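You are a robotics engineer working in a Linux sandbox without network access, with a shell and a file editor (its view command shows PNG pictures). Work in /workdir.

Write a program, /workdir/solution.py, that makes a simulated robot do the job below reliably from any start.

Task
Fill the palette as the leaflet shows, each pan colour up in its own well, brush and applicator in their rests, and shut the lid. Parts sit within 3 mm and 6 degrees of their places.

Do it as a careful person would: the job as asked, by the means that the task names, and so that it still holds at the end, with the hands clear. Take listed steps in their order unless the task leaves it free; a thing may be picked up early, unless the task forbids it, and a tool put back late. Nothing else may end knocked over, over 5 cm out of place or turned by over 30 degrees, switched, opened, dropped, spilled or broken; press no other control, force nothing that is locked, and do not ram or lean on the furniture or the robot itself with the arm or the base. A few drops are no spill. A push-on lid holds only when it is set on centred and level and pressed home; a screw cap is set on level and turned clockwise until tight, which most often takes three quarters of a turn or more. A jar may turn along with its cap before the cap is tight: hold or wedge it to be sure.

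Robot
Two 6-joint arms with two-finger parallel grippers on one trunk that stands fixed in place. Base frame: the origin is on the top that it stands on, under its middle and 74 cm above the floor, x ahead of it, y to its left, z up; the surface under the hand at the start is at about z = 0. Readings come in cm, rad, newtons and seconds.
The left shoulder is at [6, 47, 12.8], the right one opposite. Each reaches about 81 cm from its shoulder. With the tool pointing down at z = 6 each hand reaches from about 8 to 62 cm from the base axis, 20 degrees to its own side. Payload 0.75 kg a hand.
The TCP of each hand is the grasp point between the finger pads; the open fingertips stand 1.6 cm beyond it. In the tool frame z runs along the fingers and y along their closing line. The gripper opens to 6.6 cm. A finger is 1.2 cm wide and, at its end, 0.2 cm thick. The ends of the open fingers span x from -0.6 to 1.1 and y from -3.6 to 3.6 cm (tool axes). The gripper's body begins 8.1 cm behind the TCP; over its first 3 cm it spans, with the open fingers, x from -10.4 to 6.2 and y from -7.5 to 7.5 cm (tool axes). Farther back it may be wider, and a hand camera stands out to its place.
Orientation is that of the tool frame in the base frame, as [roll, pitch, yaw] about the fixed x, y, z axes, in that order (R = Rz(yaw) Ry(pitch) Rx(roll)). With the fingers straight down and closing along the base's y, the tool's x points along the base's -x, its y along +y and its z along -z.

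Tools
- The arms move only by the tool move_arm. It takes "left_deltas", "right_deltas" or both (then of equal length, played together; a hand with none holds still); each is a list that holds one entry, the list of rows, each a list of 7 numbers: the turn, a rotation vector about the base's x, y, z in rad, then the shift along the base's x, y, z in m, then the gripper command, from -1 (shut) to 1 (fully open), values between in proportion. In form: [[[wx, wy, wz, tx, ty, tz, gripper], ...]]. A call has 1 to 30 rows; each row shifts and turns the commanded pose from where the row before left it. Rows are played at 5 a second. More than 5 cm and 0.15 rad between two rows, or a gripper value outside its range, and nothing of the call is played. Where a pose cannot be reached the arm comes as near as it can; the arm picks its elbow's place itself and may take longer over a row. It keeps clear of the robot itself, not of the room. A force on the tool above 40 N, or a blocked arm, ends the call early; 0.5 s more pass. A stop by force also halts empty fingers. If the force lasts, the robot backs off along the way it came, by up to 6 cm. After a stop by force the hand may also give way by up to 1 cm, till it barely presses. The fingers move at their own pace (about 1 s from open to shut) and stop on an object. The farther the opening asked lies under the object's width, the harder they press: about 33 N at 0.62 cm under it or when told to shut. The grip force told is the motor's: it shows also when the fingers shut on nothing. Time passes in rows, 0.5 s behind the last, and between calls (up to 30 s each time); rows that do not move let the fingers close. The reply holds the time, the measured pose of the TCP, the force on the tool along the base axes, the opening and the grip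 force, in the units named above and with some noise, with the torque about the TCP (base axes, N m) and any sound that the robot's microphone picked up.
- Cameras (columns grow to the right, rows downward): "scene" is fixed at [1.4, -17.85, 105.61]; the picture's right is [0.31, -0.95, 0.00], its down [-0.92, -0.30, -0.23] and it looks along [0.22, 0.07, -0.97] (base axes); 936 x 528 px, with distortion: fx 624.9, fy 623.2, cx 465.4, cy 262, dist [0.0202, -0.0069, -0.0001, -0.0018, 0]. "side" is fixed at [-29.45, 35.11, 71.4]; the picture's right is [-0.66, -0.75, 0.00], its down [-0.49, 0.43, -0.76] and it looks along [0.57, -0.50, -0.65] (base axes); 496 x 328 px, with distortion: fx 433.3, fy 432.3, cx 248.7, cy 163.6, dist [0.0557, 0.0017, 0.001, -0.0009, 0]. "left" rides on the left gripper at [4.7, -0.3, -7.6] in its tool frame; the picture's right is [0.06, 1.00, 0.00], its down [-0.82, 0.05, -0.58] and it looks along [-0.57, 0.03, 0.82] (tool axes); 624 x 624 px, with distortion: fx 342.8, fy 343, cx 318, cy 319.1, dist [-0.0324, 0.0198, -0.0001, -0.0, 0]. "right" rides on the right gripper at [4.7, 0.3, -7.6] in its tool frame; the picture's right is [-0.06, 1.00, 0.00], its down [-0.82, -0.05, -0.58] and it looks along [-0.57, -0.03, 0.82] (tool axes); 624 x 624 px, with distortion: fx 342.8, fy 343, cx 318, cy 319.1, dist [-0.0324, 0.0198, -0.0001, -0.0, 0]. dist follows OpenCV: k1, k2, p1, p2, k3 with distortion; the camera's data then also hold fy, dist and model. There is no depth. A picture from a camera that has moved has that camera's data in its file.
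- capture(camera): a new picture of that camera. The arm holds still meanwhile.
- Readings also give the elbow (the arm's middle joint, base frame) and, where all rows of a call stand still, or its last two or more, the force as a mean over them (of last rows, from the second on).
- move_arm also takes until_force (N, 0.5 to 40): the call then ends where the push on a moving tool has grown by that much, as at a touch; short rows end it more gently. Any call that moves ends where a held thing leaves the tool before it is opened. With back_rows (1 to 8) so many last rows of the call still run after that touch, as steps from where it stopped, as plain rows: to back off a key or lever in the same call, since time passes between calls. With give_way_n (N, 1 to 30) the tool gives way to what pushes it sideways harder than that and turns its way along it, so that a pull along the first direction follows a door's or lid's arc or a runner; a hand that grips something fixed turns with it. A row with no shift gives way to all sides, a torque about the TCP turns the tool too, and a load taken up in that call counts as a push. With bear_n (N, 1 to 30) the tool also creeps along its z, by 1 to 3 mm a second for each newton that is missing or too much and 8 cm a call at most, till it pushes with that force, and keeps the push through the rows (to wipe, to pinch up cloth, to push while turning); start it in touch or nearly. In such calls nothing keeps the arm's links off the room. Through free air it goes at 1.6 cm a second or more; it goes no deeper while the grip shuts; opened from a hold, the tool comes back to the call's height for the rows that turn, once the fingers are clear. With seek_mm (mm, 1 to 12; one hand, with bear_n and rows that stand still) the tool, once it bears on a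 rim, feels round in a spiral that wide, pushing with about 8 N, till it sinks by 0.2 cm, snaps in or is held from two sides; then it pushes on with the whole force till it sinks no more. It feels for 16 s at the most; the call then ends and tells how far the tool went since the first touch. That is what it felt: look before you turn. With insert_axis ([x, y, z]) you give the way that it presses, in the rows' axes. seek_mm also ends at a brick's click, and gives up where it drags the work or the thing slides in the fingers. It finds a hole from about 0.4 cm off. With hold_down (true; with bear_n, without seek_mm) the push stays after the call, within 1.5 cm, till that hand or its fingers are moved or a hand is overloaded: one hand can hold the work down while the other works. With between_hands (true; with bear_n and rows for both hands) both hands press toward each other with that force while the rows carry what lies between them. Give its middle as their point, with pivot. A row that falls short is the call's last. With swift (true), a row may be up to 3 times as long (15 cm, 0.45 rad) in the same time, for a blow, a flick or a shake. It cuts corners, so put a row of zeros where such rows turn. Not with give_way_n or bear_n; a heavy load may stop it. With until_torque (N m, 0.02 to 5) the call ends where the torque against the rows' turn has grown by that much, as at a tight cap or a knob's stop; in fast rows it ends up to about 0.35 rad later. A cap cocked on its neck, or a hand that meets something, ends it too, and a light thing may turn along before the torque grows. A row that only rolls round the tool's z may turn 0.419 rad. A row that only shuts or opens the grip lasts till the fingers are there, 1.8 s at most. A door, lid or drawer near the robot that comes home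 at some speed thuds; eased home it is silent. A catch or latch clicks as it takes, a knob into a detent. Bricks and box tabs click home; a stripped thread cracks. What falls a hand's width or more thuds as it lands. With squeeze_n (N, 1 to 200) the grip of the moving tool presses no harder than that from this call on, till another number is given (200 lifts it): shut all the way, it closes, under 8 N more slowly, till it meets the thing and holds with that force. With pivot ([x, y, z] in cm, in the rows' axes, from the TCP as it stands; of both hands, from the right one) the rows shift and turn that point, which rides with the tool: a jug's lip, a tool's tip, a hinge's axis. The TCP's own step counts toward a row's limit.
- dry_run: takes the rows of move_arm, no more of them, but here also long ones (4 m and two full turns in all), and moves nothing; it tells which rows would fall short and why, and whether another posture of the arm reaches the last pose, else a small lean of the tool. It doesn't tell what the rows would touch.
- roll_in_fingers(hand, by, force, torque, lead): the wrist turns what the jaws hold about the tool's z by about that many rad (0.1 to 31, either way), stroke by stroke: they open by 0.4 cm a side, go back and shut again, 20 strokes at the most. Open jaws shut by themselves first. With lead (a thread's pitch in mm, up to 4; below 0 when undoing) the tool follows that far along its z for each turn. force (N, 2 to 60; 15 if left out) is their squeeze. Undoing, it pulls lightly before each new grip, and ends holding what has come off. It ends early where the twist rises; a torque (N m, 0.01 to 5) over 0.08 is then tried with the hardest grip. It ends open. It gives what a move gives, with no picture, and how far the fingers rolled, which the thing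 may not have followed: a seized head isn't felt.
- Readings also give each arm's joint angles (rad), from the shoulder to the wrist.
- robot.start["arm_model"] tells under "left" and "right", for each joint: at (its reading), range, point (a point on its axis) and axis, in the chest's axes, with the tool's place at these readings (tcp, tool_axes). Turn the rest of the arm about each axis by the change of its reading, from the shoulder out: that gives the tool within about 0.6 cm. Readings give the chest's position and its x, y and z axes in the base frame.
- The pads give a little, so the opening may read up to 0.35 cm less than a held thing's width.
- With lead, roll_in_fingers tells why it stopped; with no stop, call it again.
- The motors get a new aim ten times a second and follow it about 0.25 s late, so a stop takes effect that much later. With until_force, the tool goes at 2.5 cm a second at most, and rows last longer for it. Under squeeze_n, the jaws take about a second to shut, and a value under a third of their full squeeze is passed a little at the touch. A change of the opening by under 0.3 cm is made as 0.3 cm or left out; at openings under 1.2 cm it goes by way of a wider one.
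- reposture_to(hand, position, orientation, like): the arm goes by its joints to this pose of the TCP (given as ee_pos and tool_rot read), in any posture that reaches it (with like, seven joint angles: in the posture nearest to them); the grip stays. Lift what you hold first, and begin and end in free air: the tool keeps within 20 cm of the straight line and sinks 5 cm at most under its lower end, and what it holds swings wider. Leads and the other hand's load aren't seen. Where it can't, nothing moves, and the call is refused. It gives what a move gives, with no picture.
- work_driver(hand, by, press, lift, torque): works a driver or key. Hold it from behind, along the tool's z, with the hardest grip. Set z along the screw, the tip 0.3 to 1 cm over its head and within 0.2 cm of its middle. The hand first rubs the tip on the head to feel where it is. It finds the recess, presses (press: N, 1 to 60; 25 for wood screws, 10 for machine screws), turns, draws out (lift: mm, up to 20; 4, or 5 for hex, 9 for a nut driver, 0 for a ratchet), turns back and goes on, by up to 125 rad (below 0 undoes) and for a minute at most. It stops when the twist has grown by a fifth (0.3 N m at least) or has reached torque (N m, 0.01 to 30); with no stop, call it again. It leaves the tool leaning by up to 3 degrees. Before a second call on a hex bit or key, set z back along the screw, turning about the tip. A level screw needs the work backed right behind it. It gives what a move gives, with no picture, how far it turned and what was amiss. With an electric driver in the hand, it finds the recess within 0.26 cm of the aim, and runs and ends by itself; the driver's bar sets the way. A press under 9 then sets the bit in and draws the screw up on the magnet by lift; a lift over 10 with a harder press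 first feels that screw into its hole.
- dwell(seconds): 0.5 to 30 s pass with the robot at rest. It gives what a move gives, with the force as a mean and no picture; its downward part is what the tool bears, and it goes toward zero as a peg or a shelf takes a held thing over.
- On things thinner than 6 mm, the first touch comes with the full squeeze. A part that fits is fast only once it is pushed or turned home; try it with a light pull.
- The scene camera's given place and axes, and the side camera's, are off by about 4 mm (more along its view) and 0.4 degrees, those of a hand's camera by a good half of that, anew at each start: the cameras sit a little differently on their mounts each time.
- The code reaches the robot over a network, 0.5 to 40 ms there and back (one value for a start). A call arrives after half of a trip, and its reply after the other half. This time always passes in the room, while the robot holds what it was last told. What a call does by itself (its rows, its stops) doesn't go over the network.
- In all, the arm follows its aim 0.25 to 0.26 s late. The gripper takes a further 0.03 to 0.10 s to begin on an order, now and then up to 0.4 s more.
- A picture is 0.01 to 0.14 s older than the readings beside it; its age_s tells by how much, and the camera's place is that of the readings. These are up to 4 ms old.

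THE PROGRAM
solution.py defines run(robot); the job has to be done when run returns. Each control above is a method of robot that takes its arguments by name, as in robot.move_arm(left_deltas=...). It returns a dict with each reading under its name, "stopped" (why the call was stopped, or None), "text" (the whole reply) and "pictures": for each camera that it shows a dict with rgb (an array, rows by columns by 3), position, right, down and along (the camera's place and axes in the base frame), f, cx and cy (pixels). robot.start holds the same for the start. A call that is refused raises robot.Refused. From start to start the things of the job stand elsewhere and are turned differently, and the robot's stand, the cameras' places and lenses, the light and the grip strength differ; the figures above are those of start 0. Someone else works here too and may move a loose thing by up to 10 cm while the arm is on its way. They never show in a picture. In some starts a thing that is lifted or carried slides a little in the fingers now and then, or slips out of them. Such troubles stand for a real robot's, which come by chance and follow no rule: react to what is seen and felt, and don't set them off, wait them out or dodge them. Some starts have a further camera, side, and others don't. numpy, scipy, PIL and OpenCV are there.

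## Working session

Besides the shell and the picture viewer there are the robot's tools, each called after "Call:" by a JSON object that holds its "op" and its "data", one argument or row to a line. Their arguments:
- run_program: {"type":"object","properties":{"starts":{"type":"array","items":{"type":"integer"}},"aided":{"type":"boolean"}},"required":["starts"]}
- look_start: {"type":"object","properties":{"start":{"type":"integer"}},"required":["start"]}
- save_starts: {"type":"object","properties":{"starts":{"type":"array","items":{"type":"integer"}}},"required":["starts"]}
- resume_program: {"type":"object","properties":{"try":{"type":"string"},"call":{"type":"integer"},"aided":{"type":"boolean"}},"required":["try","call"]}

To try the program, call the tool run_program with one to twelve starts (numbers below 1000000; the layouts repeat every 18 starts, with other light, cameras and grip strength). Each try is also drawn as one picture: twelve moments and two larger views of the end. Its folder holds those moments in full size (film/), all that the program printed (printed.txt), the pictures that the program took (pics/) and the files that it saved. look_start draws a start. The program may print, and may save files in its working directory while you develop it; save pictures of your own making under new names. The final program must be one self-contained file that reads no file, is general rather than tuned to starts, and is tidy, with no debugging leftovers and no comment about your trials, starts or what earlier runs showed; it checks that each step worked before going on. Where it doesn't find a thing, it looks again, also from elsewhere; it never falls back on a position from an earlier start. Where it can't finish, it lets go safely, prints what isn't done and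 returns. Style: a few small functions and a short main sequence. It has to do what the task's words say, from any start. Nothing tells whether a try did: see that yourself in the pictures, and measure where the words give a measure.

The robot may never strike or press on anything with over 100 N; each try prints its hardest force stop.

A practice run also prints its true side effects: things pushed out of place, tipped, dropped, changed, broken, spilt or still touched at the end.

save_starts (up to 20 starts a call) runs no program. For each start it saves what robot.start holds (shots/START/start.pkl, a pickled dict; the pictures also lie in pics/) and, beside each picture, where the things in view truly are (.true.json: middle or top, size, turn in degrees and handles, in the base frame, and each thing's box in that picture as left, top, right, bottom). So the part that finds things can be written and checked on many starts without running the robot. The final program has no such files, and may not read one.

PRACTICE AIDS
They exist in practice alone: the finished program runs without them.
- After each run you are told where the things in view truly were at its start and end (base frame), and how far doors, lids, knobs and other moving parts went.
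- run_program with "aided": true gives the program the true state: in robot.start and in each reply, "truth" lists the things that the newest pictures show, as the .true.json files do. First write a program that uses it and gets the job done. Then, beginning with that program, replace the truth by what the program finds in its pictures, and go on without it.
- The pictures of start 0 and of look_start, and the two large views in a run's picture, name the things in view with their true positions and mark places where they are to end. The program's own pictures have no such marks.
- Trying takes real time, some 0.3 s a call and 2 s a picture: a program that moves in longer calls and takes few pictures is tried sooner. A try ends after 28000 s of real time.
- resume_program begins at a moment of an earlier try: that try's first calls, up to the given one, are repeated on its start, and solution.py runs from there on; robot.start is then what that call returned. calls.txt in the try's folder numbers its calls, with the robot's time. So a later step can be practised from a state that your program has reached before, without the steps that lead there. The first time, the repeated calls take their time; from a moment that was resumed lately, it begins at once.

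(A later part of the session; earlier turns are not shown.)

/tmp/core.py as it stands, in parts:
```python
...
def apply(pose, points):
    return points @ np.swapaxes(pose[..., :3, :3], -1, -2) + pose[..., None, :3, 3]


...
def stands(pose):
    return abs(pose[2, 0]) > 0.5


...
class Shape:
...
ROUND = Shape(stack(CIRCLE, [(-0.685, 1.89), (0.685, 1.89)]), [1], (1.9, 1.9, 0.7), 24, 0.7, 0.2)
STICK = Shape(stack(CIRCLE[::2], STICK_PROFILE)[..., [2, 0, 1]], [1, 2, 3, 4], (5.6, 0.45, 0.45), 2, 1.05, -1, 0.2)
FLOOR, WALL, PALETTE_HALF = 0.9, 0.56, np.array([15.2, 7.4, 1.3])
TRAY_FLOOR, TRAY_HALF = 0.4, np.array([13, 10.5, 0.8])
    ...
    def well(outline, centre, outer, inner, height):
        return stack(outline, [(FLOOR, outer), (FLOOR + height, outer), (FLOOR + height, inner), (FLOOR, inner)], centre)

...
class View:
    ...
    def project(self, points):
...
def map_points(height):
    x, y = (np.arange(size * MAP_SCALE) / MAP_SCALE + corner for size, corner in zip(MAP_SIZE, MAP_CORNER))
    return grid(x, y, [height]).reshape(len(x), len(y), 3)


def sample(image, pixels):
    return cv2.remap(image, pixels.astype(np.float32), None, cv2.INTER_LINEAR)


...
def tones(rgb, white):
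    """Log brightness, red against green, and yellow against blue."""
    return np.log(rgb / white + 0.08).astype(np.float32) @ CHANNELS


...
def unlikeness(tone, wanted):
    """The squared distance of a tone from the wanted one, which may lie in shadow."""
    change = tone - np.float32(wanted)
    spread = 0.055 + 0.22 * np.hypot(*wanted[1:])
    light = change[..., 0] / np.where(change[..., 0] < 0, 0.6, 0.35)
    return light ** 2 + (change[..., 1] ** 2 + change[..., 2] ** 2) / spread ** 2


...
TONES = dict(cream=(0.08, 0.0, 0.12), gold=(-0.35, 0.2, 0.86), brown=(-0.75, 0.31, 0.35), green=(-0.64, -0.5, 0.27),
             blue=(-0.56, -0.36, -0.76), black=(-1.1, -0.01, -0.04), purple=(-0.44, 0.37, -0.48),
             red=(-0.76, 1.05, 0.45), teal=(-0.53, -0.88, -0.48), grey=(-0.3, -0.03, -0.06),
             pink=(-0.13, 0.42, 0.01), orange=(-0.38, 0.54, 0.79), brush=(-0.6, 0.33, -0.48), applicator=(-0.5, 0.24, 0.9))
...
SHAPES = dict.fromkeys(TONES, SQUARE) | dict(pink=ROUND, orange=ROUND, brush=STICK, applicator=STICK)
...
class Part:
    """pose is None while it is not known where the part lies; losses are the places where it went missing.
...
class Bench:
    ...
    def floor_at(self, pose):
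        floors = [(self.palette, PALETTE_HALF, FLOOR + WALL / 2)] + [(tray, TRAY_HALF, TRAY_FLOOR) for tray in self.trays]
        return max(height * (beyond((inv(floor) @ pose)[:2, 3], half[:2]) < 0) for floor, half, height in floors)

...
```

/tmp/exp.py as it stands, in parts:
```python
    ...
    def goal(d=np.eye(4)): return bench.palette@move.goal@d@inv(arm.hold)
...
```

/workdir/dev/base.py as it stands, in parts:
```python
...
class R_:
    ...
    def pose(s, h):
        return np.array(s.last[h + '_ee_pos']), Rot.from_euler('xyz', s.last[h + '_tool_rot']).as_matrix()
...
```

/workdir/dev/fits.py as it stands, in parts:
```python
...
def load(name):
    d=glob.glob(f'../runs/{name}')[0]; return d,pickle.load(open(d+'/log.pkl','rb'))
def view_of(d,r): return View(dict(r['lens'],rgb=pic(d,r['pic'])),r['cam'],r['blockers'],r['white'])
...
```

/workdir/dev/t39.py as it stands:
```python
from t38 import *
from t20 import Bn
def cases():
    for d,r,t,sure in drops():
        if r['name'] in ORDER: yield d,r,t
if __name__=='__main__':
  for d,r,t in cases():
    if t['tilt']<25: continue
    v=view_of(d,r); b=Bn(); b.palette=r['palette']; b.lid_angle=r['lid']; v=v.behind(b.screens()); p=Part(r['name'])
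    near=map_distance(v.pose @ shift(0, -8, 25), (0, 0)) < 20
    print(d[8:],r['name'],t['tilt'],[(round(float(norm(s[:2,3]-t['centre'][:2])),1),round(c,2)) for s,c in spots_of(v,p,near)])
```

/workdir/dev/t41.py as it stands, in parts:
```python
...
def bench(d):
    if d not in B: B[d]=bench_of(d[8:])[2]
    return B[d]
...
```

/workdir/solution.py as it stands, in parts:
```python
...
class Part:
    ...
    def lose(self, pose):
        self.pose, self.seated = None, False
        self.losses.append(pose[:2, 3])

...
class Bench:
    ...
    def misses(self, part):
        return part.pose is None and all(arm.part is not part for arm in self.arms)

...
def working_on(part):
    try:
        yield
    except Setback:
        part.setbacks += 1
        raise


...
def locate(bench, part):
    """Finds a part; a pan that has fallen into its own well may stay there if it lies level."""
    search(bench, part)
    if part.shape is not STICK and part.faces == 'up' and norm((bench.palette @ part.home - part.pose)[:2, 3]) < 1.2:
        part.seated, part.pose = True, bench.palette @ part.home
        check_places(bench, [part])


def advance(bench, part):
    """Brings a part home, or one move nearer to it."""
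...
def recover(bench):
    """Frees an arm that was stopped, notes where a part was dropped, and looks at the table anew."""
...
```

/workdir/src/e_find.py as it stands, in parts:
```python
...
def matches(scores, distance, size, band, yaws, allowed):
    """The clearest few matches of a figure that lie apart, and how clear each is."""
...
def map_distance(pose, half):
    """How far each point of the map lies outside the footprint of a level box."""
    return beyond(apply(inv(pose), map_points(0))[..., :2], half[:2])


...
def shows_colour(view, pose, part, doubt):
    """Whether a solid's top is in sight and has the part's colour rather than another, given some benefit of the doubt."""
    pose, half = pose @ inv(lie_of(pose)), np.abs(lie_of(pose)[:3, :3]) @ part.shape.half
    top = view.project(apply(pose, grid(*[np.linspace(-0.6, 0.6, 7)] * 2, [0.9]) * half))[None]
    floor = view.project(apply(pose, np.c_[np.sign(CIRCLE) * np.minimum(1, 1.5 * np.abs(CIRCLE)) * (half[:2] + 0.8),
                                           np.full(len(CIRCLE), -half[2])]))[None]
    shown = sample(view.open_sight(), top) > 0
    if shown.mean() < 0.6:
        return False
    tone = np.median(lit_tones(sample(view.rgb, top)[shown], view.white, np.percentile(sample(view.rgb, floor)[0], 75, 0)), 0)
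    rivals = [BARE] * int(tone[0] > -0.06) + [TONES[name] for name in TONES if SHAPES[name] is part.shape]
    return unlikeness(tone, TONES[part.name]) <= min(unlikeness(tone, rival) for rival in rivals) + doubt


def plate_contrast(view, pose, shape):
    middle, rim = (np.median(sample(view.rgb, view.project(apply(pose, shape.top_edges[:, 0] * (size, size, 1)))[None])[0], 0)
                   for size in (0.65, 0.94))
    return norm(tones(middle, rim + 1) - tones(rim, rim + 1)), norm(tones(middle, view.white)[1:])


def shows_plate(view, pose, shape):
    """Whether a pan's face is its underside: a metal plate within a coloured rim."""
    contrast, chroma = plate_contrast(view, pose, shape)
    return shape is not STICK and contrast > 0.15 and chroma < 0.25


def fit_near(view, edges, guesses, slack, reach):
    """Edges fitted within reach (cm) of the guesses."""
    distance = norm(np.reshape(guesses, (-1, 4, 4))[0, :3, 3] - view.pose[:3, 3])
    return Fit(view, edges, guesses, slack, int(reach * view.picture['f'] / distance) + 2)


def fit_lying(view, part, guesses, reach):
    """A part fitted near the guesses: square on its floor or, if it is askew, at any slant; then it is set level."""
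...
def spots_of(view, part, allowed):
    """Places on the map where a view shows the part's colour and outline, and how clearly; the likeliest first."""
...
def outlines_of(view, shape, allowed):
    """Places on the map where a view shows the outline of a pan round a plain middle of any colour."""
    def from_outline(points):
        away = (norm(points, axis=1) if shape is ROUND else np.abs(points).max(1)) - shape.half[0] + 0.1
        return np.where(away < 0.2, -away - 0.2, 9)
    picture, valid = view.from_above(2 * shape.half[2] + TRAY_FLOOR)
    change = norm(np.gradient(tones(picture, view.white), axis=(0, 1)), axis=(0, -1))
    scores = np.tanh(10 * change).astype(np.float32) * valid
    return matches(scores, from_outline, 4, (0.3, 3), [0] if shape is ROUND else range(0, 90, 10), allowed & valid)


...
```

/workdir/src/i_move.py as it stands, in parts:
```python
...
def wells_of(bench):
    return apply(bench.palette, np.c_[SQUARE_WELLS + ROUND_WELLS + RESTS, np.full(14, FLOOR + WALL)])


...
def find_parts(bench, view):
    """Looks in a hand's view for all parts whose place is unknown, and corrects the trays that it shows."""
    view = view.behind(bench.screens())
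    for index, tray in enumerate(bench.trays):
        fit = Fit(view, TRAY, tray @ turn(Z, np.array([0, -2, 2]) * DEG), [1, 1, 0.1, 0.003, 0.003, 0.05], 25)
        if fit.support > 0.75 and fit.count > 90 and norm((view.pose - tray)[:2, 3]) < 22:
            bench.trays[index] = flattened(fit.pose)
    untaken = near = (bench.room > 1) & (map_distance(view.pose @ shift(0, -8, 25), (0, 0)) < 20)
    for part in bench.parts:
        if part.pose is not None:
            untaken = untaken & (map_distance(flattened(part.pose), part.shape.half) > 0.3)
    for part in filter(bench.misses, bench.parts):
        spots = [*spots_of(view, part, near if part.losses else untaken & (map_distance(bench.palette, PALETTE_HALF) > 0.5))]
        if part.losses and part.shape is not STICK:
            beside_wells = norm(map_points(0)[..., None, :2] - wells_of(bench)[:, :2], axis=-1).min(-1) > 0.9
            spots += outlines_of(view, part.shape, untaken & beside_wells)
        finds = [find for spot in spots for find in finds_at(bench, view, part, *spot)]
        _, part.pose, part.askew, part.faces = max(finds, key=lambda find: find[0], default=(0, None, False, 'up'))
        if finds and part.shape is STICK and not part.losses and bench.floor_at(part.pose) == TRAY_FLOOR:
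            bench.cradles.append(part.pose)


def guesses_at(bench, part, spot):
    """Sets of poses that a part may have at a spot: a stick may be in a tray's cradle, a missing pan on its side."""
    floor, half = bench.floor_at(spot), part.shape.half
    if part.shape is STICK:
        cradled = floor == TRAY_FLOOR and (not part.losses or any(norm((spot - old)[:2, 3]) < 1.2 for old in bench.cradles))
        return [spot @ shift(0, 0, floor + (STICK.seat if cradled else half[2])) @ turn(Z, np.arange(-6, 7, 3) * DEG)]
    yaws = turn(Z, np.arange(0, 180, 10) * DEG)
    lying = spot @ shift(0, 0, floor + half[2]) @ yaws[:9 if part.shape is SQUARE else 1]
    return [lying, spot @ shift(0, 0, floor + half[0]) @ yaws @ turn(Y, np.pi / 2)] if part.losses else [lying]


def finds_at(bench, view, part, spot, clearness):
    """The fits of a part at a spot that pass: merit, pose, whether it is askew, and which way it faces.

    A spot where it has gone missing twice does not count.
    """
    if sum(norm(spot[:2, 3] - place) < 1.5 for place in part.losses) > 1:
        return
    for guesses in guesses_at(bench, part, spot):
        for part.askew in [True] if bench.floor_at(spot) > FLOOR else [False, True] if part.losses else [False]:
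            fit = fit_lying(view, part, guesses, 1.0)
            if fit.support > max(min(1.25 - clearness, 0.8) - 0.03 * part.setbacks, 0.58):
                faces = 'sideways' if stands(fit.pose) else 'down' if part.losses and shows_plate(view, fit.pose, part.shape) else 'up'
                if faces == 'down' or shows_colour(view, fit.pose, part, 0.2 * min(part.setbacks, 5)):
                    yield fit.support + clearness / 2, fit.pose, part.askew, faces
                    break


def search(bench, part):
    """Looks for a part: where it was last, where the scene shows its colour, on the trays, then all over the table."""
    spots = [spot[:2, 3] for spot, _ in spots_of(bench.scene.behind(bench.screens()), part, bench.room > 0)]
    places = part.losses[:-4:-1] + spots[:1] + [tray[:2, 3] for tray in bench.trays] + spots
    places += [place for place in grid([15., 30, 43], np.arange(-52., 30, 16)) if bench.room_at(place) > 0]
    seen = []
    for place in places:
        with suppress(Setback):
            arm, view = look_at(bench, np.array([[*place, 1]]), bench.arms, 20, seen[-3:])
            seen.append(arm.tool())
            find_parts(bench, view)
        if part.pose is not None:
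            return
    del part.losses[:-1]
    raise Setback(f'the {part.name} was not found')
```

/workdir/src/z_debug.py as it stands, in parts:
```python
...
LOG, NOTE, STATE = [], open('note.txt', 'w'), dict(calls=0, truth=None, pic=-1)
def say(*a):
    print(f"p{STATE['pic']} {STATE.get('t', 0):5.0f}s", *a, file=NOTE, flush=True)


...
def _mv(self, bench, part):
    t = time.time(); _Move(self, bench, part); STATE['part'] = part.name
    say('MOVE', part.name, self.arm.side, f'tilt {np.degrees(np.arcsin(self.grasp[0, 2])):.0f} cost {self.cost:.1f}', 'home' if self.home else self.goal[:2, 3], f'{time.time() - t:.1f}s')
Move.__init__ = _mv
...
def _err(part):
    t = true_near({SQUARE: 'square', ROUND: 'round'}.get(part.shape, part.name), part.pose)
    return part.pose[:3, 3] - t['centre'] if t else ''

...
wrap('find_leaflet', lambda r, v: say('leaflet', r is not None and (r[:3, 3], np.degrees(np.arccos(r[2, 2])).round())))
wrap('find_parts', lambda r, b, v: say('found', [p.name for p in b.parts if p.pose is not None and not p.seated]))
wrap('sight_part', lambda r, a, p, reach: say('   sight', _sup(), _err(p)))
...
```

```bash
cd /workdir; cat > dev/t44.py <<'EOF'
from t43 import *
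import collections
def prof(v,pose,shape,name):
    pts=shape.top_edges[:,0][:,None]*np.array([(s,s,1) for s in (0.6,0.88,0.92,0.96,1.0)])
    tone=tones(sample(v.rgb,v.project(apply(pose,pts))),v.white); off=unlikeness(tone,TONES[name])
    return np.median(off[:,0]),np.median(off[:,1:].min(1)),norm(np.median(tone[:,0],0)[1:])
F=pickle.load(open('/tmp/F.pkl','rb')); i=0
for R_ in R:
    v=view_of(R_['d'],R_['r'])
    for _ in R_['c']:
        c=F[i]; i+=1; c['prof']=prof(v,c['pose'],SHAPES[c['name']],c['name'])
pickle.dump(F,open('/tmp/F.pkl','wb'))
def sh(c): print(c['id'],c['src'][:3],f"cl {c['cl']:.2f} sup {c['sup']:.2f}/{c['count']}",'pal'*int(c['pal']),'askew'*c['askew'],'ST'*int(c['st']),'COL'*int(c['col']),"mid %.1f rim %.1f ch %.2f"%c['prof'],f"near {c['near']:.1f}")
def plate(c): m,r,ch=c['prof']; return r<min(4.5,m-0.15) and ch<0.2
if __name__=='__main__':
    seen=set()
    print('true down')
    for c in F:
        if c['true'] and c['want']=='down' and not c['st'] and c['id'] not in seen: seen.add(c['id']); sh(c)
    print('false down')
    [sh(c) for c in F if not c['st'] and not (c['true'] and c['want']=='down') and plate(c) and c['sup']>0.75 and not (c['pal'] and c['name'] in ('grey','black'))]
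    print('true standing'); [sh(c) for c in F if c['true'] and c['want']=='sideways' and c['src']=='colour']
    print('false standing'); [sh(c) for c in F if c['st'] and not (c['true'] and c['want']=='sideways') and c['col'] and c['sup']>0.7]
EOF
dev/pd t44.py
```

```text
true down
13/23 brown t180 out cl 0.84 sup 0.95/28 pal askew   mid 15.1 rim 2.3 ch 0.06 near 0.5
13/51 grey t180 col cl 0.34 sup 0.93/50    COL mid 0.8 rim 0.1 ch 0.05 near 1.0
13/55 pink t148 col cl 0.44 sup 0.69/57    COL mid 8.0 rim 0.5 ch 0.02 near 0.7
13/71 cream t180 col cl 0.92 sup 1.00/44    COL mid 4.7 rim 0.3 ch 0.06 near 0.7
16/15 cream t165 out cl 0.54 sup 0.80/25 pal askew   mid 4.1 rim 0.6 ch 0.03 near 0.3
16/39 red t180 out cl 0.76 sup 1.00/44     mid 15.4 rim 1.9 ch 0.03 near 0.8
7/37 black t180 col cl 0.23 sup 1.00/52     mid 4.6 rim 0.8 ch 0.03 near 0.3
8/18 gold t180 out cl 0.78 sup 0.64/28     mid 17.0 rim 4.2 ch 0.09 near 1.3
8/38 purple t180 col cl 0.18 sup 0.95/51     mid 9.7 rim 1.7 ch 0.03 near 0.9
8/54 pink t180 col cl 0.24 sup 0.89/73     mid 8.5 rim 0.5 ch 0.02 near 1.1
false down
13/31 pink t90 col cl 0.20 sup 0.82/15 pal askew   mid 7.8 rim 2.5 ch 0.01 near 15.6
13/55 cream t148 col cl 0.51 sup 1.00/19 pal askew  COL mid 5.2 rim 2.6 ch 0.06 near 0.9
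13/55 cream t148 out cl 0.56 sup 0.85/22  askew   mid 5.4 rim 2.9 ch 0.14 near 3.7
13/71 pink t180 col cl 0.18 sup 0.81/33 pal askew   mid 7.7 rim 4.0 ch 0.02 near 8.8
16/15 cream t165 col cl 0.21 sup 0.77/40     mid 2.1 rim 1.9 ch 0.03 near 2.9
16/35 black t0 col cl 0.86 sup 1.00/44    COL mid 0.4 rim 0.2 ch 0.06 near 0.6
16/35 black t0 col cl 0.86 sup 1.00/20  askew  COL mid 0.4 rim 0.2 ch 0.07 near 0.6
16/35 black t0 out cl 0.66 sup 1.00/44    COL mid 0.4 rim 0.2 ch 0.06 near 0.6
16/35 black t0 out cl 0.66 sup 1.00/20  askew  COL mid 0.4 rim 0.2 ch 0.07 near 0.6
16/51 grey t0 out cl 0.44 sup 0.79/11  askew   mid 2.0 rim 1.7 ch 0.00 near 3.6
2/15 cream t0 col cl 0.38 sup 0.98/52    COL mid 0.3 rim 0.0 ch 0.12 near 0.5
2/15 cream t0 col cl 0.38 sup 0.95/23  askew  COL mid 0.3 rim 0.0 ch 0.13 near 0.4
2/15 cream t0 col cl 0.24 sup 0.97/30 pal askew   mid 3.9 rim 3.6 ch 0.04 near 16.4
2/15 cream t0 col cl 0.22 sup 0.80/25 pal askew   mid 4.7 rim 2.8 ch 0.07 near 23.0
2/15 cream t0 col cl 0.19 sup 0.79/30 pal askew   mid 3.8 rim 3.3 ch 0.05 near 16.9
2/15 cream t0 out cl 0.79 sup 0.90/27 pal askew   mid 4.1 rim 2.6 ch 0.06 near 22.8
2/15 cream t0 out cl 0.79 sup 0.82/24 pal askew   mid 5.3 rim 2.5 ch 0.09 near 19.8
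2/15 cream t0 out cl 0.72 sup 1.00/29 pal askew   mid 4.5 rim 2.4 ch 0.07 near 16.1
2/15 cream t0 out cl 0.71 sup 0.89/26 pal askew   mid 5.7 rim 2.3 ch 0.09 near 16.2
2/47 cream t0 out cl 0.41 sup 0.80/16  askew   mid 2.9 rim 1.7 ch 0.03 near 11.6
3/15 cream t90 col cl 0.59 sup 0.90/24  askew   mid 2.8 rim 2.4 ch 0.05 near 1.6
3/15 cream t90 out cl 0.56 sup 0.83/24 pal askew   mid 2.7 rim 2.4 ch 0.02 near 14.5
3/23 grey t0 col cl 0.19 sup 0.95/19  askew   mid 2.2 rim 1.9 ch 0.00 near 2.9
3/43 grey t0 out cl 0.44 sup 0.95/19  askew   mid 2.5 rim 2.3 ch 0.09 near 8.2
7/37 black t180 col cl 0.23 sup 1.00/53     mid 4.4 rim 3.8 ch 0.07 near 0.4
7/37 black t180 col cl 0.23 sup 1.00/29  askew   mid 4.4 rim 3.9 ch 0.07 near 0.6
8/42 grey t0 out cl 0.71 sup 0.89/47     mid 2.1 rim 1.2 ch 0.05 near 1.8
8/46 cream t90 col cl 0.91 sup 0.95/28  askew  COL mid 6.6 rim 1.1 ch 0.09 near 1.4
true standing
13/31 blue t90 col cl 0.38 sup 0.62/27  askew  COL mid 1.4 rim 3.3 ch 0.58 near 1.2
13/31 blue t90 col cl 0.38 sup 0.84/37   ST COL mid 0.5 rim 0.8 ch 0.75 near 0.5
13/35 black t90 col cl 0.64 sup 0.80/35    COL mid 0.3 rim 0.5 ch 0.01 near 1.5
13/35 black t90 col cl 0.64 sup 1.00/20  askew  COL mid 0.6 rim 0.9 ch 0.01 near 1.6
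13/35 black t90 col cl 0.64 sup 1.00/44   ST COL mid 0.7 rim 1.3 ch 0.01 near 1.0
2/23 brown t90 col cl 0.56 sup 0.60/21  askew  COL mid 0.9 rim 8.7 ch 0.44 near 0.4
2/23 brown t90 col cl 0.56 sup 0.93/41   ST COL mid 0.5 rim 2.0 ch 0.52 near 0.5
2/31 blue t77 col cl 0.73 sup 0.93/41 pal askew ST COL mid 0.5 rim 0.4 ch 0.71 near 0.4
3/15 cream t90 col cl 0.59 sup 0.57/29    COL mid 2.6 rim 2.6 ch 0.06 near 1.0
3/15 cream t90 col cl 0.59 sup 0.90/24  askew   mid 2.8 rim 2.4 ch 0.05 near 1.6
3/15 cream t90 col cl 0.59 sup 0.93/41   ST COL mid 2.3 rim 1.1 ch 0.10 near 0.7
3/67 blue t90 col cl 0.21 sup 0.61/34    COL mid 5.4 rim 7.2 ch 0.35 near 0.9
3/67 blue t90 col cl 0.21 sup 0.75/20  askew  COL mid 5.2 rim 9.1 ch 0.37 near 0.8
3/67 blue t90 col cl 0.21 sup 0.73/32   ST COL mid 1.4 rim 1.6 ch 0.57 near 0.2
7/69 orange t92 col cl 0.44 sup 0.97/62   ST COL mid 2.1 rim 2.5 ch 0.59 near 0.3
8/46 teal t90 col cl 0.35 sup 0.82/38    COL mid 4.9 rim 3.3 ch 0.41 near 1.1
8/46 teal t90 col cl 0.35 sup 0.66/22  askew  COL mid 4.2 rim 3.6 ch 0.47 near 1.1
8/46 teal t90 col cl 0.35 sup 0.66/29   ST COL mid 0.8 rim 1.7 ch 0.77 near 1.2
false standing
13/51 grey t180 col cl 0.34 sup 0.70/33   ST COL mid 0.9 rim 0.8 ch 0.06 near 0.7
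13/55 pink t148 col cl 0.44 sup 0.83/53   ST COL mid 8.6 rim 0.8 ch 0.01 near 0.6
13/71 cream t180 col cl 0.92 sup 0.73/32   ST COL mid 4.8 rim 0.8 ch 0.06 near 1.0
13/71 pink t180 col cl 0.18 sup 0.73/47 pal askew ST COL mid 7.8 rim 7.6 ch 0.01 near 10.1
16/19 grey t0 col cl 0.22 sup 0.91/40 pal askew ST COL mid 0.9 rim 1.4 ch 0.01 near 0.4
16/31 blue t13 col cl 0.96 sup 0.84/37 pal askew ST COL mid 0.0 rim 0.0 ch 0.87 near 0.3
16/31 grey t13 col cl 0.23 sup 0.82/32 pal askew ST COL mid 1.3 rim 1.5 ch 0.01 near 0.2
16/47 grey t11 col cl 0.17 sup 0.96/27 pal askew ST COL mid 1.2 rim 2.0 ch 0.02 near 0.4
2/27 green t0 col cl 0.81 sup 0.84/37 pal askew ST COL mid 0.5 rim 0.4 ch 0.55 near 0.5
2/35 black t0 col cl 0.84 sup 0.75/33   ST COL mid 0.6 rim 0.7 ch 0.02 near 0.3
2/43 red t12 col cl 0.94 sup 0.82/36 pal askew ST COL mid 0.0 rim 0.0 ch 1.14 near 0.7
2/43 grey t12 col cl 0.19 sup 0.70/31 pal askew ST COL mid 2.4 rim 2.1 ch 0.02 near 3.2
2/43 grey t12 col cl 0.16 sup 0.82/36 pal askew ST COL mid 1.9 rim 1.8 ch 0.01 near 3.0
3/15 cream t90 col cl 0.30 sup 0.80/29 pal askew ST COL mid 2.8 rim 6.8 ch 0.00 near 4.5
3/43 grey t0 col cl 0.61 sup 0.73/32   ST COL mid 0.2 rim 0.2 ch 0.05 near 1.0
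7/13 cream t13 col cl 0.69 sup 0.93/41 pal askew ST COL mid 0.1 rim 0.1 ch 0.12 near 0.3
7/17 gold t12 col cl 0.98 sup 0.93/41 pal askew ST COL mid 0.0 rim 0.0 ch 0.92 near 0.4
7/17 grey t12 col cl 0.16 sup 0.77/34 pal askew ST COL mid 1.1 rim 1.0 ch 0.00 near 2.9
7/29 green t0 col cl 0.98 sup 0.84/37   ST COL mid 0.0 rim 0.1 ch 0.57 near 0.2
7/41 grey t0 col cl 0.58 sup 0.75/36   ST COL mid 0.1 rim 0.1 ch 0.07 near 0.6
7/49 teal t0 col cl 0.97 sup 0.89/39   ST COL mid 0.1 rim 0.2 ch 1.01 near 0.6
8/14 cream t12 col cl 0.77 sup 1.00/44 pal askew ST COL mid 0.0 rim 0.0 ch 0.12 near 1.0
8/34 black t0 col cl 0.94 sup 0.75/38   ST COL mid 0.2 rim 0.3 ch 0.03 near 1.2
8/42 red t0 col cl 0.89 sup 0.82/36 pal askew ST COL mid 0.0 rim 0.1 ch 1.10 near 1.1
```

```bash
cd /workdir; python - <<'EOF'
def sub(f,a,b,n=1):
    s=open('src/'+f).read(); assert s.count(a)==n,(f,a,s.count(a)); open('src/'+f,'w').write(s.replace(a,b))
s=open('src/e_find.py').read()
a=s.index('def plate_contrast'); b=s.index('def fit_near')
s=s[:a]+'''def shows_plate(view, pose, part):
    """Whether a pan shows its underside: a colourless plate within a rim of the pan's colour."""
    rings = part.shape.top_edges[:, None, 0] * [(size, size, 1) for size in (0.6, 0.88, 0.92, 0.96, 1)]
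    tone = tones(sample(view.rgb, view.project(apply(pose, rings))), view.white)
    unlike = unlikeness(tone, TONES[part.name])
    return np.median(unlike[:, 1:].min(1)) < 0.3 * np.median(unlike[:, 0]) - 0.1 and norm(np.median(tone[:, 0, 1:], 0)) < 0.2


'''+s[b:]
s=s.replace('''    return matches(scores, from_outline, 4, (0.3, 3), [0] if shape is ROUND else range(0, 90, 10), allowed & valid)''',
'''    yaws = [0] if shape is ROUND else range(0, 90, 10)
    return [spot for spot, _ in matches(scores, from_outline, 4, (0.3, 3), yaws, allowed & valid)]''')
open('src/e_find.py','w').write(s)

s=open('src/i_move.py').read()
a=s.index("    for part in filter(bench.misses"); b=s.index("def guesses_at(")
s=s[:a]+'''    for part in filter(bench.misses, bench.parts):
        allowed = near if part.losses else untaken & (map_distance(bench.palette, PALETTE_HALF) > 0.5)
        finds = [find for spot in spots_of(view, part, allowed) for find in finds_at(bench, view, part, *spot)]
        if part.losses and part.shape is not STICK:
            allowed = untaken & (norm(map_points(0)[..., None, :2] - wells_of(bench)[:, :2], axis=-1).min(-1) > 0.9)
            finds += [find for spot in outlines_of(view, part.shape, allowed)
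                      for find in finds_at(bench, view, part, spot, 0.4) if find[-1] == 'down']
        _, part.pose, part.askew, part.faces = max(finds, key=lambda find: find[0], default=(0, None, False, 'up'))
        if finds and part.shape is STICK and not part.losses and bench.floor_at(part.pose) == TRAY_FLOOR:
            bench.cradles.append(part.pose)


'''+s[b:]
a=s.index("def finds_at("); b=s.index("def search(")
s=s[:a]+'''def finds_at(bench, view, part, spot, clearness):
    """The fits of a part at a spot that pass: merit, pose, whether it is askew, and which way it faces.

    A spot where it has gone missing twice does not count. The underside of the black pan looks like an empty well.
    """
    if sum(norm(spot[:2, 3] - place) < 1.5 for place in part.losses) > 1:
        return
    on_palette = bench.floor_at(spot) > FLOOR
    may_be_over = part.losses and part.shape is not STICK and not (on_palette and part.name == 'black')
    for guesses in guesses_at(bench, part, spot):
        standing = stands(guesses[0])
        for part.askew in [True] if on_palette else [False, True] if part.losses and not standing else [False]:
            fit = fit_lying(view, part, guesses, 1.0)
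            if fit.support > max(min(1.25 - clearness, 0.8) - 0.03 * part.setbacks, 0.58):
                faces = 'sideways' if standing else 'down' if may_be_over and shows_plate(view, fit.pose, part) else 'up'
                if faces == 'down' or shows_colour(view, fit.pose, part, 0.2 * min(part.setbacks, 5)):
                    yield fit.support + clearness / 2 - 0.1 * part.askew - 0.05 * standing, fit.pose, part.askew, faces
                    break


'''+s[b:]
open('src/i_move.py','w').write(s)
EOF
cat > dev/t45.py <<'EOF'
from t44 import *
i=0; tot=collections.Counter()
for R_ in R:
    C=F[i:i+len(R_['c'])]; i+=len(R_['c']); v=view_of(R_['d'],R_['r']); t=R_['t']; want='up' if t['tilt']<45 else 'sideways' if t['tilt']<135 else 'down'
    for name in {c['name'] for c in C}|{R_['r']['name']}:
        finds=[]; last=None
        for c in C:
            if c['name']!=name: continue
            cl=c['cl'] if c['src']=='colour' else .4
            if last is not None and last['cl']==c['cl'] and last['st']==c['st']: continue
            if c['sup']>max(min(1.25-cl,.8),.58):
                faces='sideways' if c['st'] else 'down' if not (c['pal'] and name=='black') and shows_plate(v,c['pose'],Part(name)) else 'up'
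                if faces=='down' or c['col']:
                    last=c
                    if faces=='down' or c['src']=='colour': finds.append((c['sup']+cl/2-.1*c['askew']-.05*c['st'],faces,c))
        best=max(finds,key=lambda f:f[0],default=None)
        if name==R_['r']['name']:
            ok=best is not None and best[2]['true'] and best[1]==want; tot[want,ok]+=1
            if not ok: print('MISS',R_['d'][17:],R_['r']['pic'],name,t['tilt'],best and best[1]); best and sh(best[2])
        else:
            tot['false',best is not None]+=1
            if best: print('FALSE',best[1],end=' '); sh(best[2])
print(tot)
EOF
dev/pd t45.py
```

```text
FALSE up 13/31 pink t90 col cl 0.15 sup 0.81/23 pal askew  COL mid 8.1 rim 7.8 ch 0.01 near 11.3
FALSE up 13/55 cream t148 col cl 0.51 sup 1.00/19 pal askew  COL mid 5.2 rim 2.6 ch 0.06 near 0.9
MISS 16 15 cream 165 None
FALSE up 16/19 grey t0 col cl 0.22 sup 0.90/36 pal askew  COL mid 0.8 rim 5.7 ch 0.01 near 0.7
FALSE up 16/31 grey t13 col cl 0.23 sup 0.90/36 pal askew  COL mid 0.9 rim 4.2 ch 0.01 near 0.4
FALSE up 16/43 grey t0 col cl 0.19 sup 1.00/44    COL mid 0.3 rim 11.2 ch 0.06 near 0.8
MISS 2 19 gold 180 None
FALSE sideways 2/43 grey t12 col cl 0.16 sup 0.82/36 pal askew ST COL mid 1.9 rim 1.8 ch 0.01 near 3.0
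MISS 2 51 grey 0 None
FALSE up 3/39 grey t0 col cl 0.24 sup 0.85/24  askew  COL mid 2.1 rim 2.1 ch 0.03 near 20.6
MISS 3 51 orange 92 up
3/51 orange t92 col cl 0.37 sup 0.81/29  askew  COL mid 1.6 rim 5.9 ch 0.84 near 0.1
MISS 3 67 blue 90 None
FALSE up 7/13 black t13 col cl 0.88 sup 1.00/60    COL mid 0.1 rim 0.6 ch 0.05 near 0.3
FALSE up 7/41 grey t0 col cl 0.58 sup 1.00/60    COL mid 0.1 rim 0.1 ch 0.08 near 0.3
MISS 7 45 red 152 None
FALSE up 7/49 pink t0 col cl 0.33 sup 0.90/42  askew  COL mid 0.6 rim 2.0 ch 0.34 near 17.3
FALSE up 8/38 black t180 col cl 0.93 sup 1.00/57    COL mid 0.1 rim 0.6 ch 0.05 near 0.7
FALSE up 8/42 grey t0 col cl 0.44 sup 0.95/51    COL mid 1.0 rim 10.1 ch 0.05 near 1.2
MISS 8 46 teal 90 up
8/46 teal t90 col cl 0.35 sup 0.82/38    COL mid 4.9 rim 3.3 ch 0.41 near 1.1
FALSE down 8/46 cream t90 col cl 0.91 sup 0.95/28  askew  COL mid 6.6 rim 1.1 ch 0.09 near 1.4
Counter({('up', True): 50, ('false', False): 40, ('false', True): 13, ('down', True): 9, ('sideways', True): 6, ('down', False): 3, ('sideways', np.False_): 3, ('up', False): 1})
```

```bash
cd /workdir; python - <<'EOF'
def sub(f,a,b,n=1):
    s=open('src/'+f).read(); assert s.count(a)==n,(f,a,s.count(a)); open('src/'+f,'w').write(s.replace(a,b))
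sub('e_find.py',"[TONES[name] for name in TONES if SHAPES[name] is part.shape]","[TONES[name] for name in TONES if SHAPES[name] is part.shape or name == 'grey']")
sub('z_debug.py',"say('found', [p.name for p in b.parts if p.pose is not None and not p.seated])","say('found', [p.name + ('' if p.faces == 'up' else ':' + p.faces) for p in b.parts if p.pose is not None and not p.seated])")
sub('z_debug.py',"""f'tilt {np.degrees(np.arcsin(self.grasp[0, 2])):.0f} cost {self.cost:.1f}', 'home' if self.home else self.goal[:2, 3],""","""part.faces, f'tilt {np.degrees(np.arcsin(self.grasp[0, 2])):.0f} cost {self.cost:.1f}', 'home' if self.home else (bench.palette @ self.goal)[:3, 3],""")
sub('z_debug.py',"return part.pose[:3, 3] - t['centre'] if t else ''","return f\"{part.pose[:3, 3] - t['centre']} tilt {t['tilt']}\" if t else ''")
EOF
cat > dev/x_tumble.py <<'EOF'


RNG = np.random.default_rng()
def fill(bench):
    names = [RNG.choice(['gold', 'brown', 'green', 'blue', 'purple', 'red', 'teal']), RNG.choice(['cream', 'grey', 'black']), RNG.choice(['pink', 'orange'])]
    for part in [p for p in bench.parts if p.name in names and not STATE.get('done', 0) > 2]:
        STATE['done'] = STATE.get('done', 0) + 1
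        fresh = True
        for _ in range(22):
            if part.seated:
                break
            try:
                with working_on(part):
                    if bench.misses(part):
                        locate(bench, part)
                        continue
                    if fresh:
                        part.faces, fresh = 'down', False
                    advance(bench, part)
                    if part.faces == 'sideways' and part.pose is not None and RNG.random() < 0.3:
                        say('forgetting'); part.lose(part.pose)
            except Setback as e:
                say('trouble', e)
                recover(bench)
        say('RESULT', part.name, part.seated)
def shut(bench):
    pass
EOF
dev/build; cat dev/x_tumble.py >> solution.py
```

```text
1709 solution.py
```

Call:
{"op": "run_program", "data": {
  "starts": [2,3,7,13],
  "aided": true
}}

```text
start 2: the program ran to its end; ended at 728 s after 334 calls; force stops 0; side effects: none; picture: runs/029_start2/film.png
truly, at the start (base frame, cm): cream colour palette middle [23.2, -8.6, 1.2], turned -161.0 degrees; square colour pan middle [32.1, -39.7, 1.1], turned -13.0 degrees; square colour pan middle [29.6, 15.1, 1.1], turned -94.0 degrees; square colour pan middle [42.1, -33.5, 1.1], turned 131.0 degrees; square colour pan middle [30.5, 27.5, 1.1], turned -94.0 degrees; square colour pan middle [38.6, 14.5, 1.1], turned -94.0 degrees; square colour pan middle [39.2, -38.8, 1.1], turned -90.0 degrees; square colour pan middle [31.3, -32.7, 1.1], turned 46.0 degrees; square colour pan middle [39.5, 26.8, 1.1], turned -94.0 degrees; square colour pan middle [30.1, 21.3, 1.1], turned -94.0 degrees; square colour pan middle [39.2, -45.0, 1.1], turned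 -90.0 degrees; round blusher pan middle [30.2, -45.0, 1.1], turned -90.0 degrees; round blusher pan middle [39.1, 20.6, 1.1], turned -94.0 degrees; lip brush middle [23.3, -38.8, 1.4], turned -90.0 degrees; sponge applicator middle [23.2, 21.9, 1.4], turned -94.0 degrees; palette lid middle [27.3, -20.2, 7.7], turned to 118.7 degrees (shut 0.0, open 120.0)
truly, at the end (base frame, cm): cream colour palette middle [23.2, -8.5, 1.2], turned -161.0 degrees; square colour pan middle [32.1, -39.7, 1.1], turned -13.0 degrees; square colour pan middle [29.6, 15.1, 1.1], turned -94.0 degrees; square colour pan middle [42.1, -33.5, 1.1], turned 131.0 degrees; square colour pan middle [30.6, 27.5, 1.1], turned -94.0 degrees; square colour pan middle [18.6, -14.9, 1.7], turned -161.0 degrees; square colour pan middle [34.5, -4.3, 1.7], turned 19.0 degrees; square colour pan middle [31.3, -32.7, 1.1], turned 46.0 degrees; square colour pan middle [39.5, 26.8, 1.1], turned -94.0 degrees; square colour pan middle [30.1, 21.3, 1.1], turned -94.0 degrees; square colour pan middle [39.2, -45.0, 1.1], turned -90.0 degrees; round blusher pan middle [30.2, -45.0, 1.1], turned -90.0 degrees; round blusher pan middle [11.9, -11.7, 1.7], turned 27.0 degrees; lip brush middle [23.3, -38.8, 1.4], turned -90.0 degrees; sponge applicator middle [23.2, 21.9, 1.4], turned -94.0 degrees; palette lid middle [27.2, -20.3, 7.6], turned to 120.0 degrees (shut 0.0, open 120.0)
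truly, parts that move: palette lid turns from 0 (shut) to 120 (open) degrees: 118.7 at the start, 118.7 to 120 on the way, 120 at the end

start 3: the program ran to its end; ended at 528 s after 282 calls; force stops 0; side effects: none; picture: runs/029_start3/film.png
truly, at the start (base frame, cm): cream colour palette middle [26.2, -10.1, 1.2], turned 14.0 degrees; square colour pan middle [37.2, -44.5, 1.1], turned -70.0 degrees; square colour pan middle [30.4, 8.6, 1.1], turned -92.0 degrees; square colour pan middle [20.1, -29.2, 0.7], turned 126.0 degrees; square colour pan middle [30.8, 21.0, 1.1], turned -92.0 degrees; square colour pan middle [39.4, 8.2, 1.1], turned -92.0 degrees; square colour pan middle [30.3, -39.5, 1.1], turned 105.0 degrees; square colour pan middle [38.3, -35.9, 1.1], turned -91.0 degrees; square colour pan middle [39.8, 20.6, 1.1], turned -92.0 degrees; square colour pan middle [30.6, 14.8, 1.1], turned -92.0 degrees; square colour pan middle [40.0, -50.7, 1.1], turned -90.0 degrees; round blusher pan middle [31.0, -50.7, 1.1], turned -90.0 degrees; round blusher pan middle [39.6, 14.4, 1.1], turned -92.0 degrees; lip brush middle [24.1, -44.5, 1.4], turned -90.0 degrees; sponge applicator middle [23.7, 15.0, 1.4], turned -92.0 degrees; palette lid middle [23.4, 1.8, 7.7], turned to 118.7 degrees (shut 0.0, open 120.0)
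truly, at the end (base frame, cm): cream colour palette middle [26.2, -10.0, 1.2], turned 14.0 degrees; square colour pan middle [13.5, -8.5, 1.7], turned -166.0 degrees; square colour pan middle [30.4, 8.6, 1.1], turned -92.0 degrees; square colour pan middle [20.1, -29.2, 0.7], turned 126.0 degrees; square colour pan middle [30.8, 21.0, 1.1], turned -92.0 degrees; square colour pan middle [39.4, 8.2, 1.1], turned -92.0 degrees; square colour pan middle [30.3, -39.5, 1.1], turned 105.0 degrees; square colour pan middle [38.3, -35.9, 1.1], turned -91.0 degrees; square colour pan middle [23.6, -10.9, 1.7], turned 13.0 degrees; square colour pan middle [30.6, 14.8, 1.1], turned -92.0 degrees; square colour pan middle [40.0, -50.7, 1.1], turned -90.0 degrees; round blusher pan middle [31.0, -50.7, 1.1], turned -90.0 degrees; round blusher pan middle [37.7, -7.8, 1.7], turned 115.0 degrees; lip brush middle [24.1, -44.5, 1.4], turned -90.0 degrees; sponge applicator middle [23.7, 15.0, 1.4], turned -92.0 degrees; palette lid middle [23.2, 2.1, 7.6], turned to 120.0 degrees (shut 0.0, open 120.0)
truly, parts that move: palette lid turns from 0 (shut) to 120 (open) degrees: 118.7 at the start, 118.7 to 120 on the way, 120 at the end

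start 7: the program ran to its end; ended at 1187 s after 485 calls; force stops 0; side effects: none; picture: runs/029_start7/film.png
truly, at the start (base frame, cm): cream colour palette middle [31.4, -17.8, 1.2], turned 1.0 degrees; square colour pan middle [33.6, -44.1, 1.1], turned 24.0 degrees; square colour pan middle [29.4, 7.9, 1.1], turned -90.0 degrees; square colour pan middle [38.2, -37.8, 1.1], turned -35.0 degrees; square colour pan middle [29.4, 20.3, 1.1], turned -90.0 degrees; square colour pan middle [38.4, 8.0, 1.1], turned -90.0 degrees; square colour pan middle [44.6, -37.6, 1.1], turned 90.0 degrees; square colour pan middle [29.3, -37.6, 1.1], turned 10.0 degrees; square colour pan middle [38.4, 20.4, 1.1], turned -90.0 degrees; square colour pan middle [29.4, 14.1, 1.1], turned -90.0 degrees; square colour pan middle [40.0, -50.7, 1.1], turned -90.0 degrees; round blusher pan middle [31.0, -50.7, 1.1], turned -90.0 degrees; round blusher pan middle [38.4, 14.2, 1.1], turned -90.0 degrees; lip brush middle [24.1, -44.5, 1.4], turned -90.0 degrees; sponge applicator middle [22.5, 14.1, 1.4], turned -90.0 degrees; palette lid middle [31.1, -5.6, 7.7], turned to 118.7 degrees (shut 0.0, open 120.0)
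truly, at the end (base frame, cm): cream colour palette middle [31.2, -17.9, 1.2], turned 1.0 degrees; square colour pan middle [33.6, -44.1, 1.1], turned 24.0 degrees; square colour pan middle [29.4, 7.9, 1.1], turned -90.0 degrees; square colour pan middle [38.2, -37.8, 1.1], turned -35.0 degrees; square colour pan middle [29.4, 20.3, 1.1], turned -90.0 degrees; square colour pan middle [38.4, 8.0, 1.1], turned -90.0 degrees; square colour pan middle [44.6, -37.6, 1.1], turned 90.0 degrees; square colour pan middle [29.3, -37.6, 1.1], turned 10.0 degrees; square colour pan middle [38.4, 20.4, 1.1], turned -90.0 degrees; square colour pan middle [33.0, -18.1, 1.7], turned -179.0 degrees; square colour pan middle [10.0, -21.6, 0.7], turned 150.0 degrees; round blusher pan middle [42.8, -13.1, 1.7], turned 90.0 degrees; round blusher pan middle [38.4, 14.2, 1.1], turned -90.0 degrees; lip brush middle [24.1, -44.5, 1.4], turned -90.0 degrees; sponge applicator middle [22.5, 14.1, 1.4], turned -90.0 degrees; palette lid middle [31.0, -5.5, 7.6], turned to 120.0 degrees (shut 0.0, open 120.0)
truly, parts that move: palette lid turns from 0 (shut) to 120 (open) degrees: 118.7 at the start, 118.7 to 120 on the way, 120 at the end

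start 13: the program ran to its end; ended at 392 s after 210 calls; force stops 0; side effects: none; picture: runs/029_start13/film.png
truly, at the start (base frame, cm): cream colour palette middle [28.8, -8.4, 1.2], turned 166.0 degrees; square colour pan middle [36.6, -29.8, 0.7], turned -11.0 degrees; square colour pan middle [31.0, 8.3, 1.1], turned -90.0 degrees; square colour pan middle [31.3, -30.8, 0.7], turned -68.0 degrees; square colour pan middle [31.0, 20.7, 1.1], turned -90.0 degrees; square colour pan middle [40.0, 8.3, 1.1], turned -90.0 degrees; square colour pan middle [36.4, -40.2, 1.1], turned 113.0 degrees; square colour pan middle [29.6, -44.4, 1.1], turned 92.0 degrees; square colour pan middle [40.0, 20.7, 1.1], turned -90.0 degrees; square colour pan middle [31.0, 14.5, 1.1], turned -90.0 degrees; square colour pan middle [40.0, -51.0, 1.1], turned -90.0 degrees; round blusher pan middle [31.0, -51.0, 1.1], turned -90.0 degrees; round blusher pan middle [40.0, 14.5, 1.1], turned -90.0 degrees; lip brush middle [24.0, -44.8, 1.4], turned -90.0 degrees; sponge applicator middle [24.1, 14.5, 1.4], turned -90.0 degrees; right pan tray middle [33.4, -44.8, 0.9], turned -90.0 degrees
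truly, at the end (base frame, cm): cream colour palette middle [28.8, -8.5, 1.2], turned 166.0 degrees; square colour pan middle [36.6, -29.8, 0.7], turned -11.0 degrees; square colour pan middle [31.0, 8.3, 1.1], turned -90.0 degrees; square colour pan middle [31.3, -30.8, 0.7], turned -68.0 degrees; square colour pan middle [31.0, 20.7, 1.1], turned -90.0 degrees; square colour pan middle [40.0, 8.3, 1.1], turned -90.0 degrees; square colour pan middle [40.6, -11.1, 1.7], turned -14.0 degrees; square colour pan middle [29.6, -44.4, 1.1], turned 92.0 degrees; square colour pan middle [40.0, 20.7, 1.1], turned -90.0 degrees; square colour pan middle [27.2, -7.7, 1.7], turned 166.0 degrees; square colour pan middle [40.0, -51.0, 1.1], turned -90.0 degrees; round blusher pan middle [31.0, -51.0, 1.1], turned -90.0 degrees; round blusher pan middle [17.6, -5.0, 1.7], turned -23.0 degrees; lip brush middle [24.0, -44.8, 1.4], turned -90.0 degrees; sponge applicator middle [24.1, 14.5, 1.4], turned -90.0 degrees; palette lid middle [25.8, -20.5, 7.6], turned to 120.0 degrees (shut 0.0, open 120.0)
truly, parts that move: palette lid turns from 0 (shut) to 120 (open) degrees: 118.7 at the start, 118.7 to 120 on the way, 120 at the end
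```

```bash
cd /workdir; for s in 2 3 7 13; do echo == $s; grep -E "MOVE|found|RESULT|trouble|forget|sight |SEAT|!!" runs/029_start$s/note.txt | sed -E 's/found \[(.*)\]/found \1/; s/\x27//g' | awk '{ if ($3=="found") { out=$1" "$2" found"; for(i=4;i<=NF;i++) if ($i ~ /:/) out=out" "$i; print out" ("NF-3")" } else print }' | cut -c1-110 > /tmp/n$s.txt; wc -l /tmp/n$s.txt; done; cat /tmp/n13.txt;  cat /tmp/n3.txt | grep -v sight
```

```text
== 2
80 /tmp/n2.txt
== 3
54 /tmp/n3.txt
== 7
129 /tmp/n7.txt
== 13
45 /tmp/n13.txt
p8 58s found (7)
p8    58s MOVE black left down tilt -40 cost inf [  8.  -12.    1.5] 1.8s
p8    58s trouble no way was found to take the black to its place
p10 73s found (7)
p10    73s MOVE black right up tilt 0 cost 0.9 home 0.0s
p11    79s    sight sup 1.00/44 [ 0.69  0.52 -0.12] tilt 0
p12    80s    sight sup 1.00/44 [ 0.7   0.49 -0.25] tilt 0
p15   110s    SEAT black sup 0.86/25 True mine [-0.1   0.01  0.03] true [ 0.04 -0.18 -0.  ] tilt 0 yaw 0 h -0.
p15   112s RESULT black True
p16 122s found (13)
p16   122s MOVE teal left down tilt -40 cost 13.1 [ 8.  20.   1.5] 1.4s
p17   130s    sight sup 1.00/53 [ 0.22  0.11 -0.03] tilt 0
p18   132s    sight sup 0.89/39 [0.08 0.08 0.04] tilt 0
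p19   152s forgetting
p20 155s found teal:sideways, (13)
p20   155s MOVE teal left sideways tilt -40 cost 7.3 [12.  24.   0.7] 1.2s
p21   161s    sight sup 1.00/53 [-0.23  0.24 -0.12] tilt 90
p22   163s    sight sup 1.00/44 [-0.18  0.12 -0.05] tilt 90
p24 186s found (13)
p24   186s MOVE teal left up tilt -10 cost 1.0 home 0.0s
p25   191s    sight sup 1.00/44 [ 0.07  0.19 -0.03] tilt 0
p26   193s    sight sup 0.86/38 [-0.01  0.11  0.  ] tilt 0
p29   224s    SEAT teal sup 0.97/28 True mine [-0.04 -0.04  0.  ] true [ 0.04 -0.14 -0.  ] tilt 0 yaw 0 h -0.0
p29   226s RESULT teal True
p29   226s MOVE orange left down tilt -30 cost 12.6 [16.  16.   1.9] 1.2s
p30   234s    sight sup 0.97/62 [0.06 0.35 0.01] tilt 0
p31   236s    sight sup 1.00/56 [0.05 0.27 0.04] tilt 0
p32   260s forgetting
p33 263s found orange:sideways, (12)
p33   263s MOVE orange left sideways tilt -40 cost 7.9 [12.  24.   0.7] 1.0s
p34   275s    sight sup 1.00/71 [-0.2   0.28 -0.16] tilt 92
p35   277s    sight sup 1.00/64 [-0.15  0.19 -0.06] tilt 92
p37 299s found orange:down, (12)
p37   299s MOVE orange left down tilt -40 cost 11.3 [ 8.  20.   1.9] 1.1s
p38   304s    sight sup 0.88/56 
p39   306s    sight sup 1.00/64 
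p40   326s MOVE orange left sideways tilt -40 cost 5.7 [12.  24.   0.7] 1.0s
p41   336s    sight sup 1.00/74 [ 0.25 -0.11  0.11] tilt 92
p42   338s    sight sup 0.98/63 [ 0.08 -0.11  0.14] tilt 92
p44 361s found (12)
p44   361s MOVE orange left up tilt 0 cost 0.8 home 0.1s
p45   364s    sight sup 0.91/58 [ 0.06  0.25 -0.02] tilt 0
p46   366s    sight sup 0.97/62 [-0.01  0.13 -0.08] tilt 0
p49   390s    SEAT orange sup 1.00/38 True mine [ 0.03  0.02 -0.01] true [ 0.01 -0.12 -0.  ] tilt 0 yaw -9 h -
p49   392s RESULT orange True
p8 59s found (3)
p9 70s found (9)
p9    70s MOVE cream right down tilt -40 cost 11.6 [ 22.  -24.    1.5] 1.0s
p12   100s forgetting
p13 104s found cream:sideways, (10)
p13   104s MOVE cream right sideways tilt -40 cost 5.4 [  8.  -22.    0.7] 0.9s
p17 137s found (10)
p17   137s MOVE cream right up tilt -10 cost 1.4 home 0.0s
p22   173s    SEAT cream sup 1.00/29 True mine [0.05 0.   0.02] true [ 0.04 -0.   -0.  ] tilt 0 yaw 0 h -0.13
p22   174s RESULT cream True
p22   174s MOVE red left down tilt -40 cost 11.6 [10.  18.   1.5] 1.0s
p25   209s MOVE red left sideways tilt -40 cost 6.2 [12.  22.   0.7] 1.0s
p29 244s found red:down, (12)
p29   244s MOVE red left down tilt -40 cost 11.9 [ 8.  20.   1.5] 1.3s
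p32   273s MOVE red left sideways tilt -40 cost 6.1 [12.  22.   0.7] 1.2s
p36 310s found (12)
p36   310s MOVE red left up tilt 10 cost 1.4 home 0.0s
p42   353s    SEAT red sup 1.00/35 True mine [-0.04  0.02 -0.03] true [-0.04 -0.   -0.  ] tilt 0 yaw -1 h -0.0
p42   355s RESULT red True
p42   355s MOVE orange left down tilt -40 cost 13.3 [ 8.  20.   1.9] 1.1s
p45   387s forgetting
p46 390s found orange:sideways, (11)
p46   390s MOVE orange left sideways tilt -40 cost 7.0 [10.  28.   0.7] 1.2s
p50 422s found (11)
p50   422s MOVE orange left up tilt -20 cost 2.3 home 0.1s
p57   475s    SEAT orange sup 1.00/56 False mine [-0.07 -0.07 -0.05] true [-0.03 -0.17 -0.  ] tilt 0 yaw -20 h
p57   477s trouble the orange does not sit in its place
p58   483s MOVE orange right up tilt 0 cost 0.9 home 0.1s
p63   526s    SEAT orange sup 1.00/44 True mine [-0.05 -0.06 -0.01] true [-0.01 -0.08 -0.  ] tilt 0 yaw 11 h -
p63   528s RESULT orange True
```

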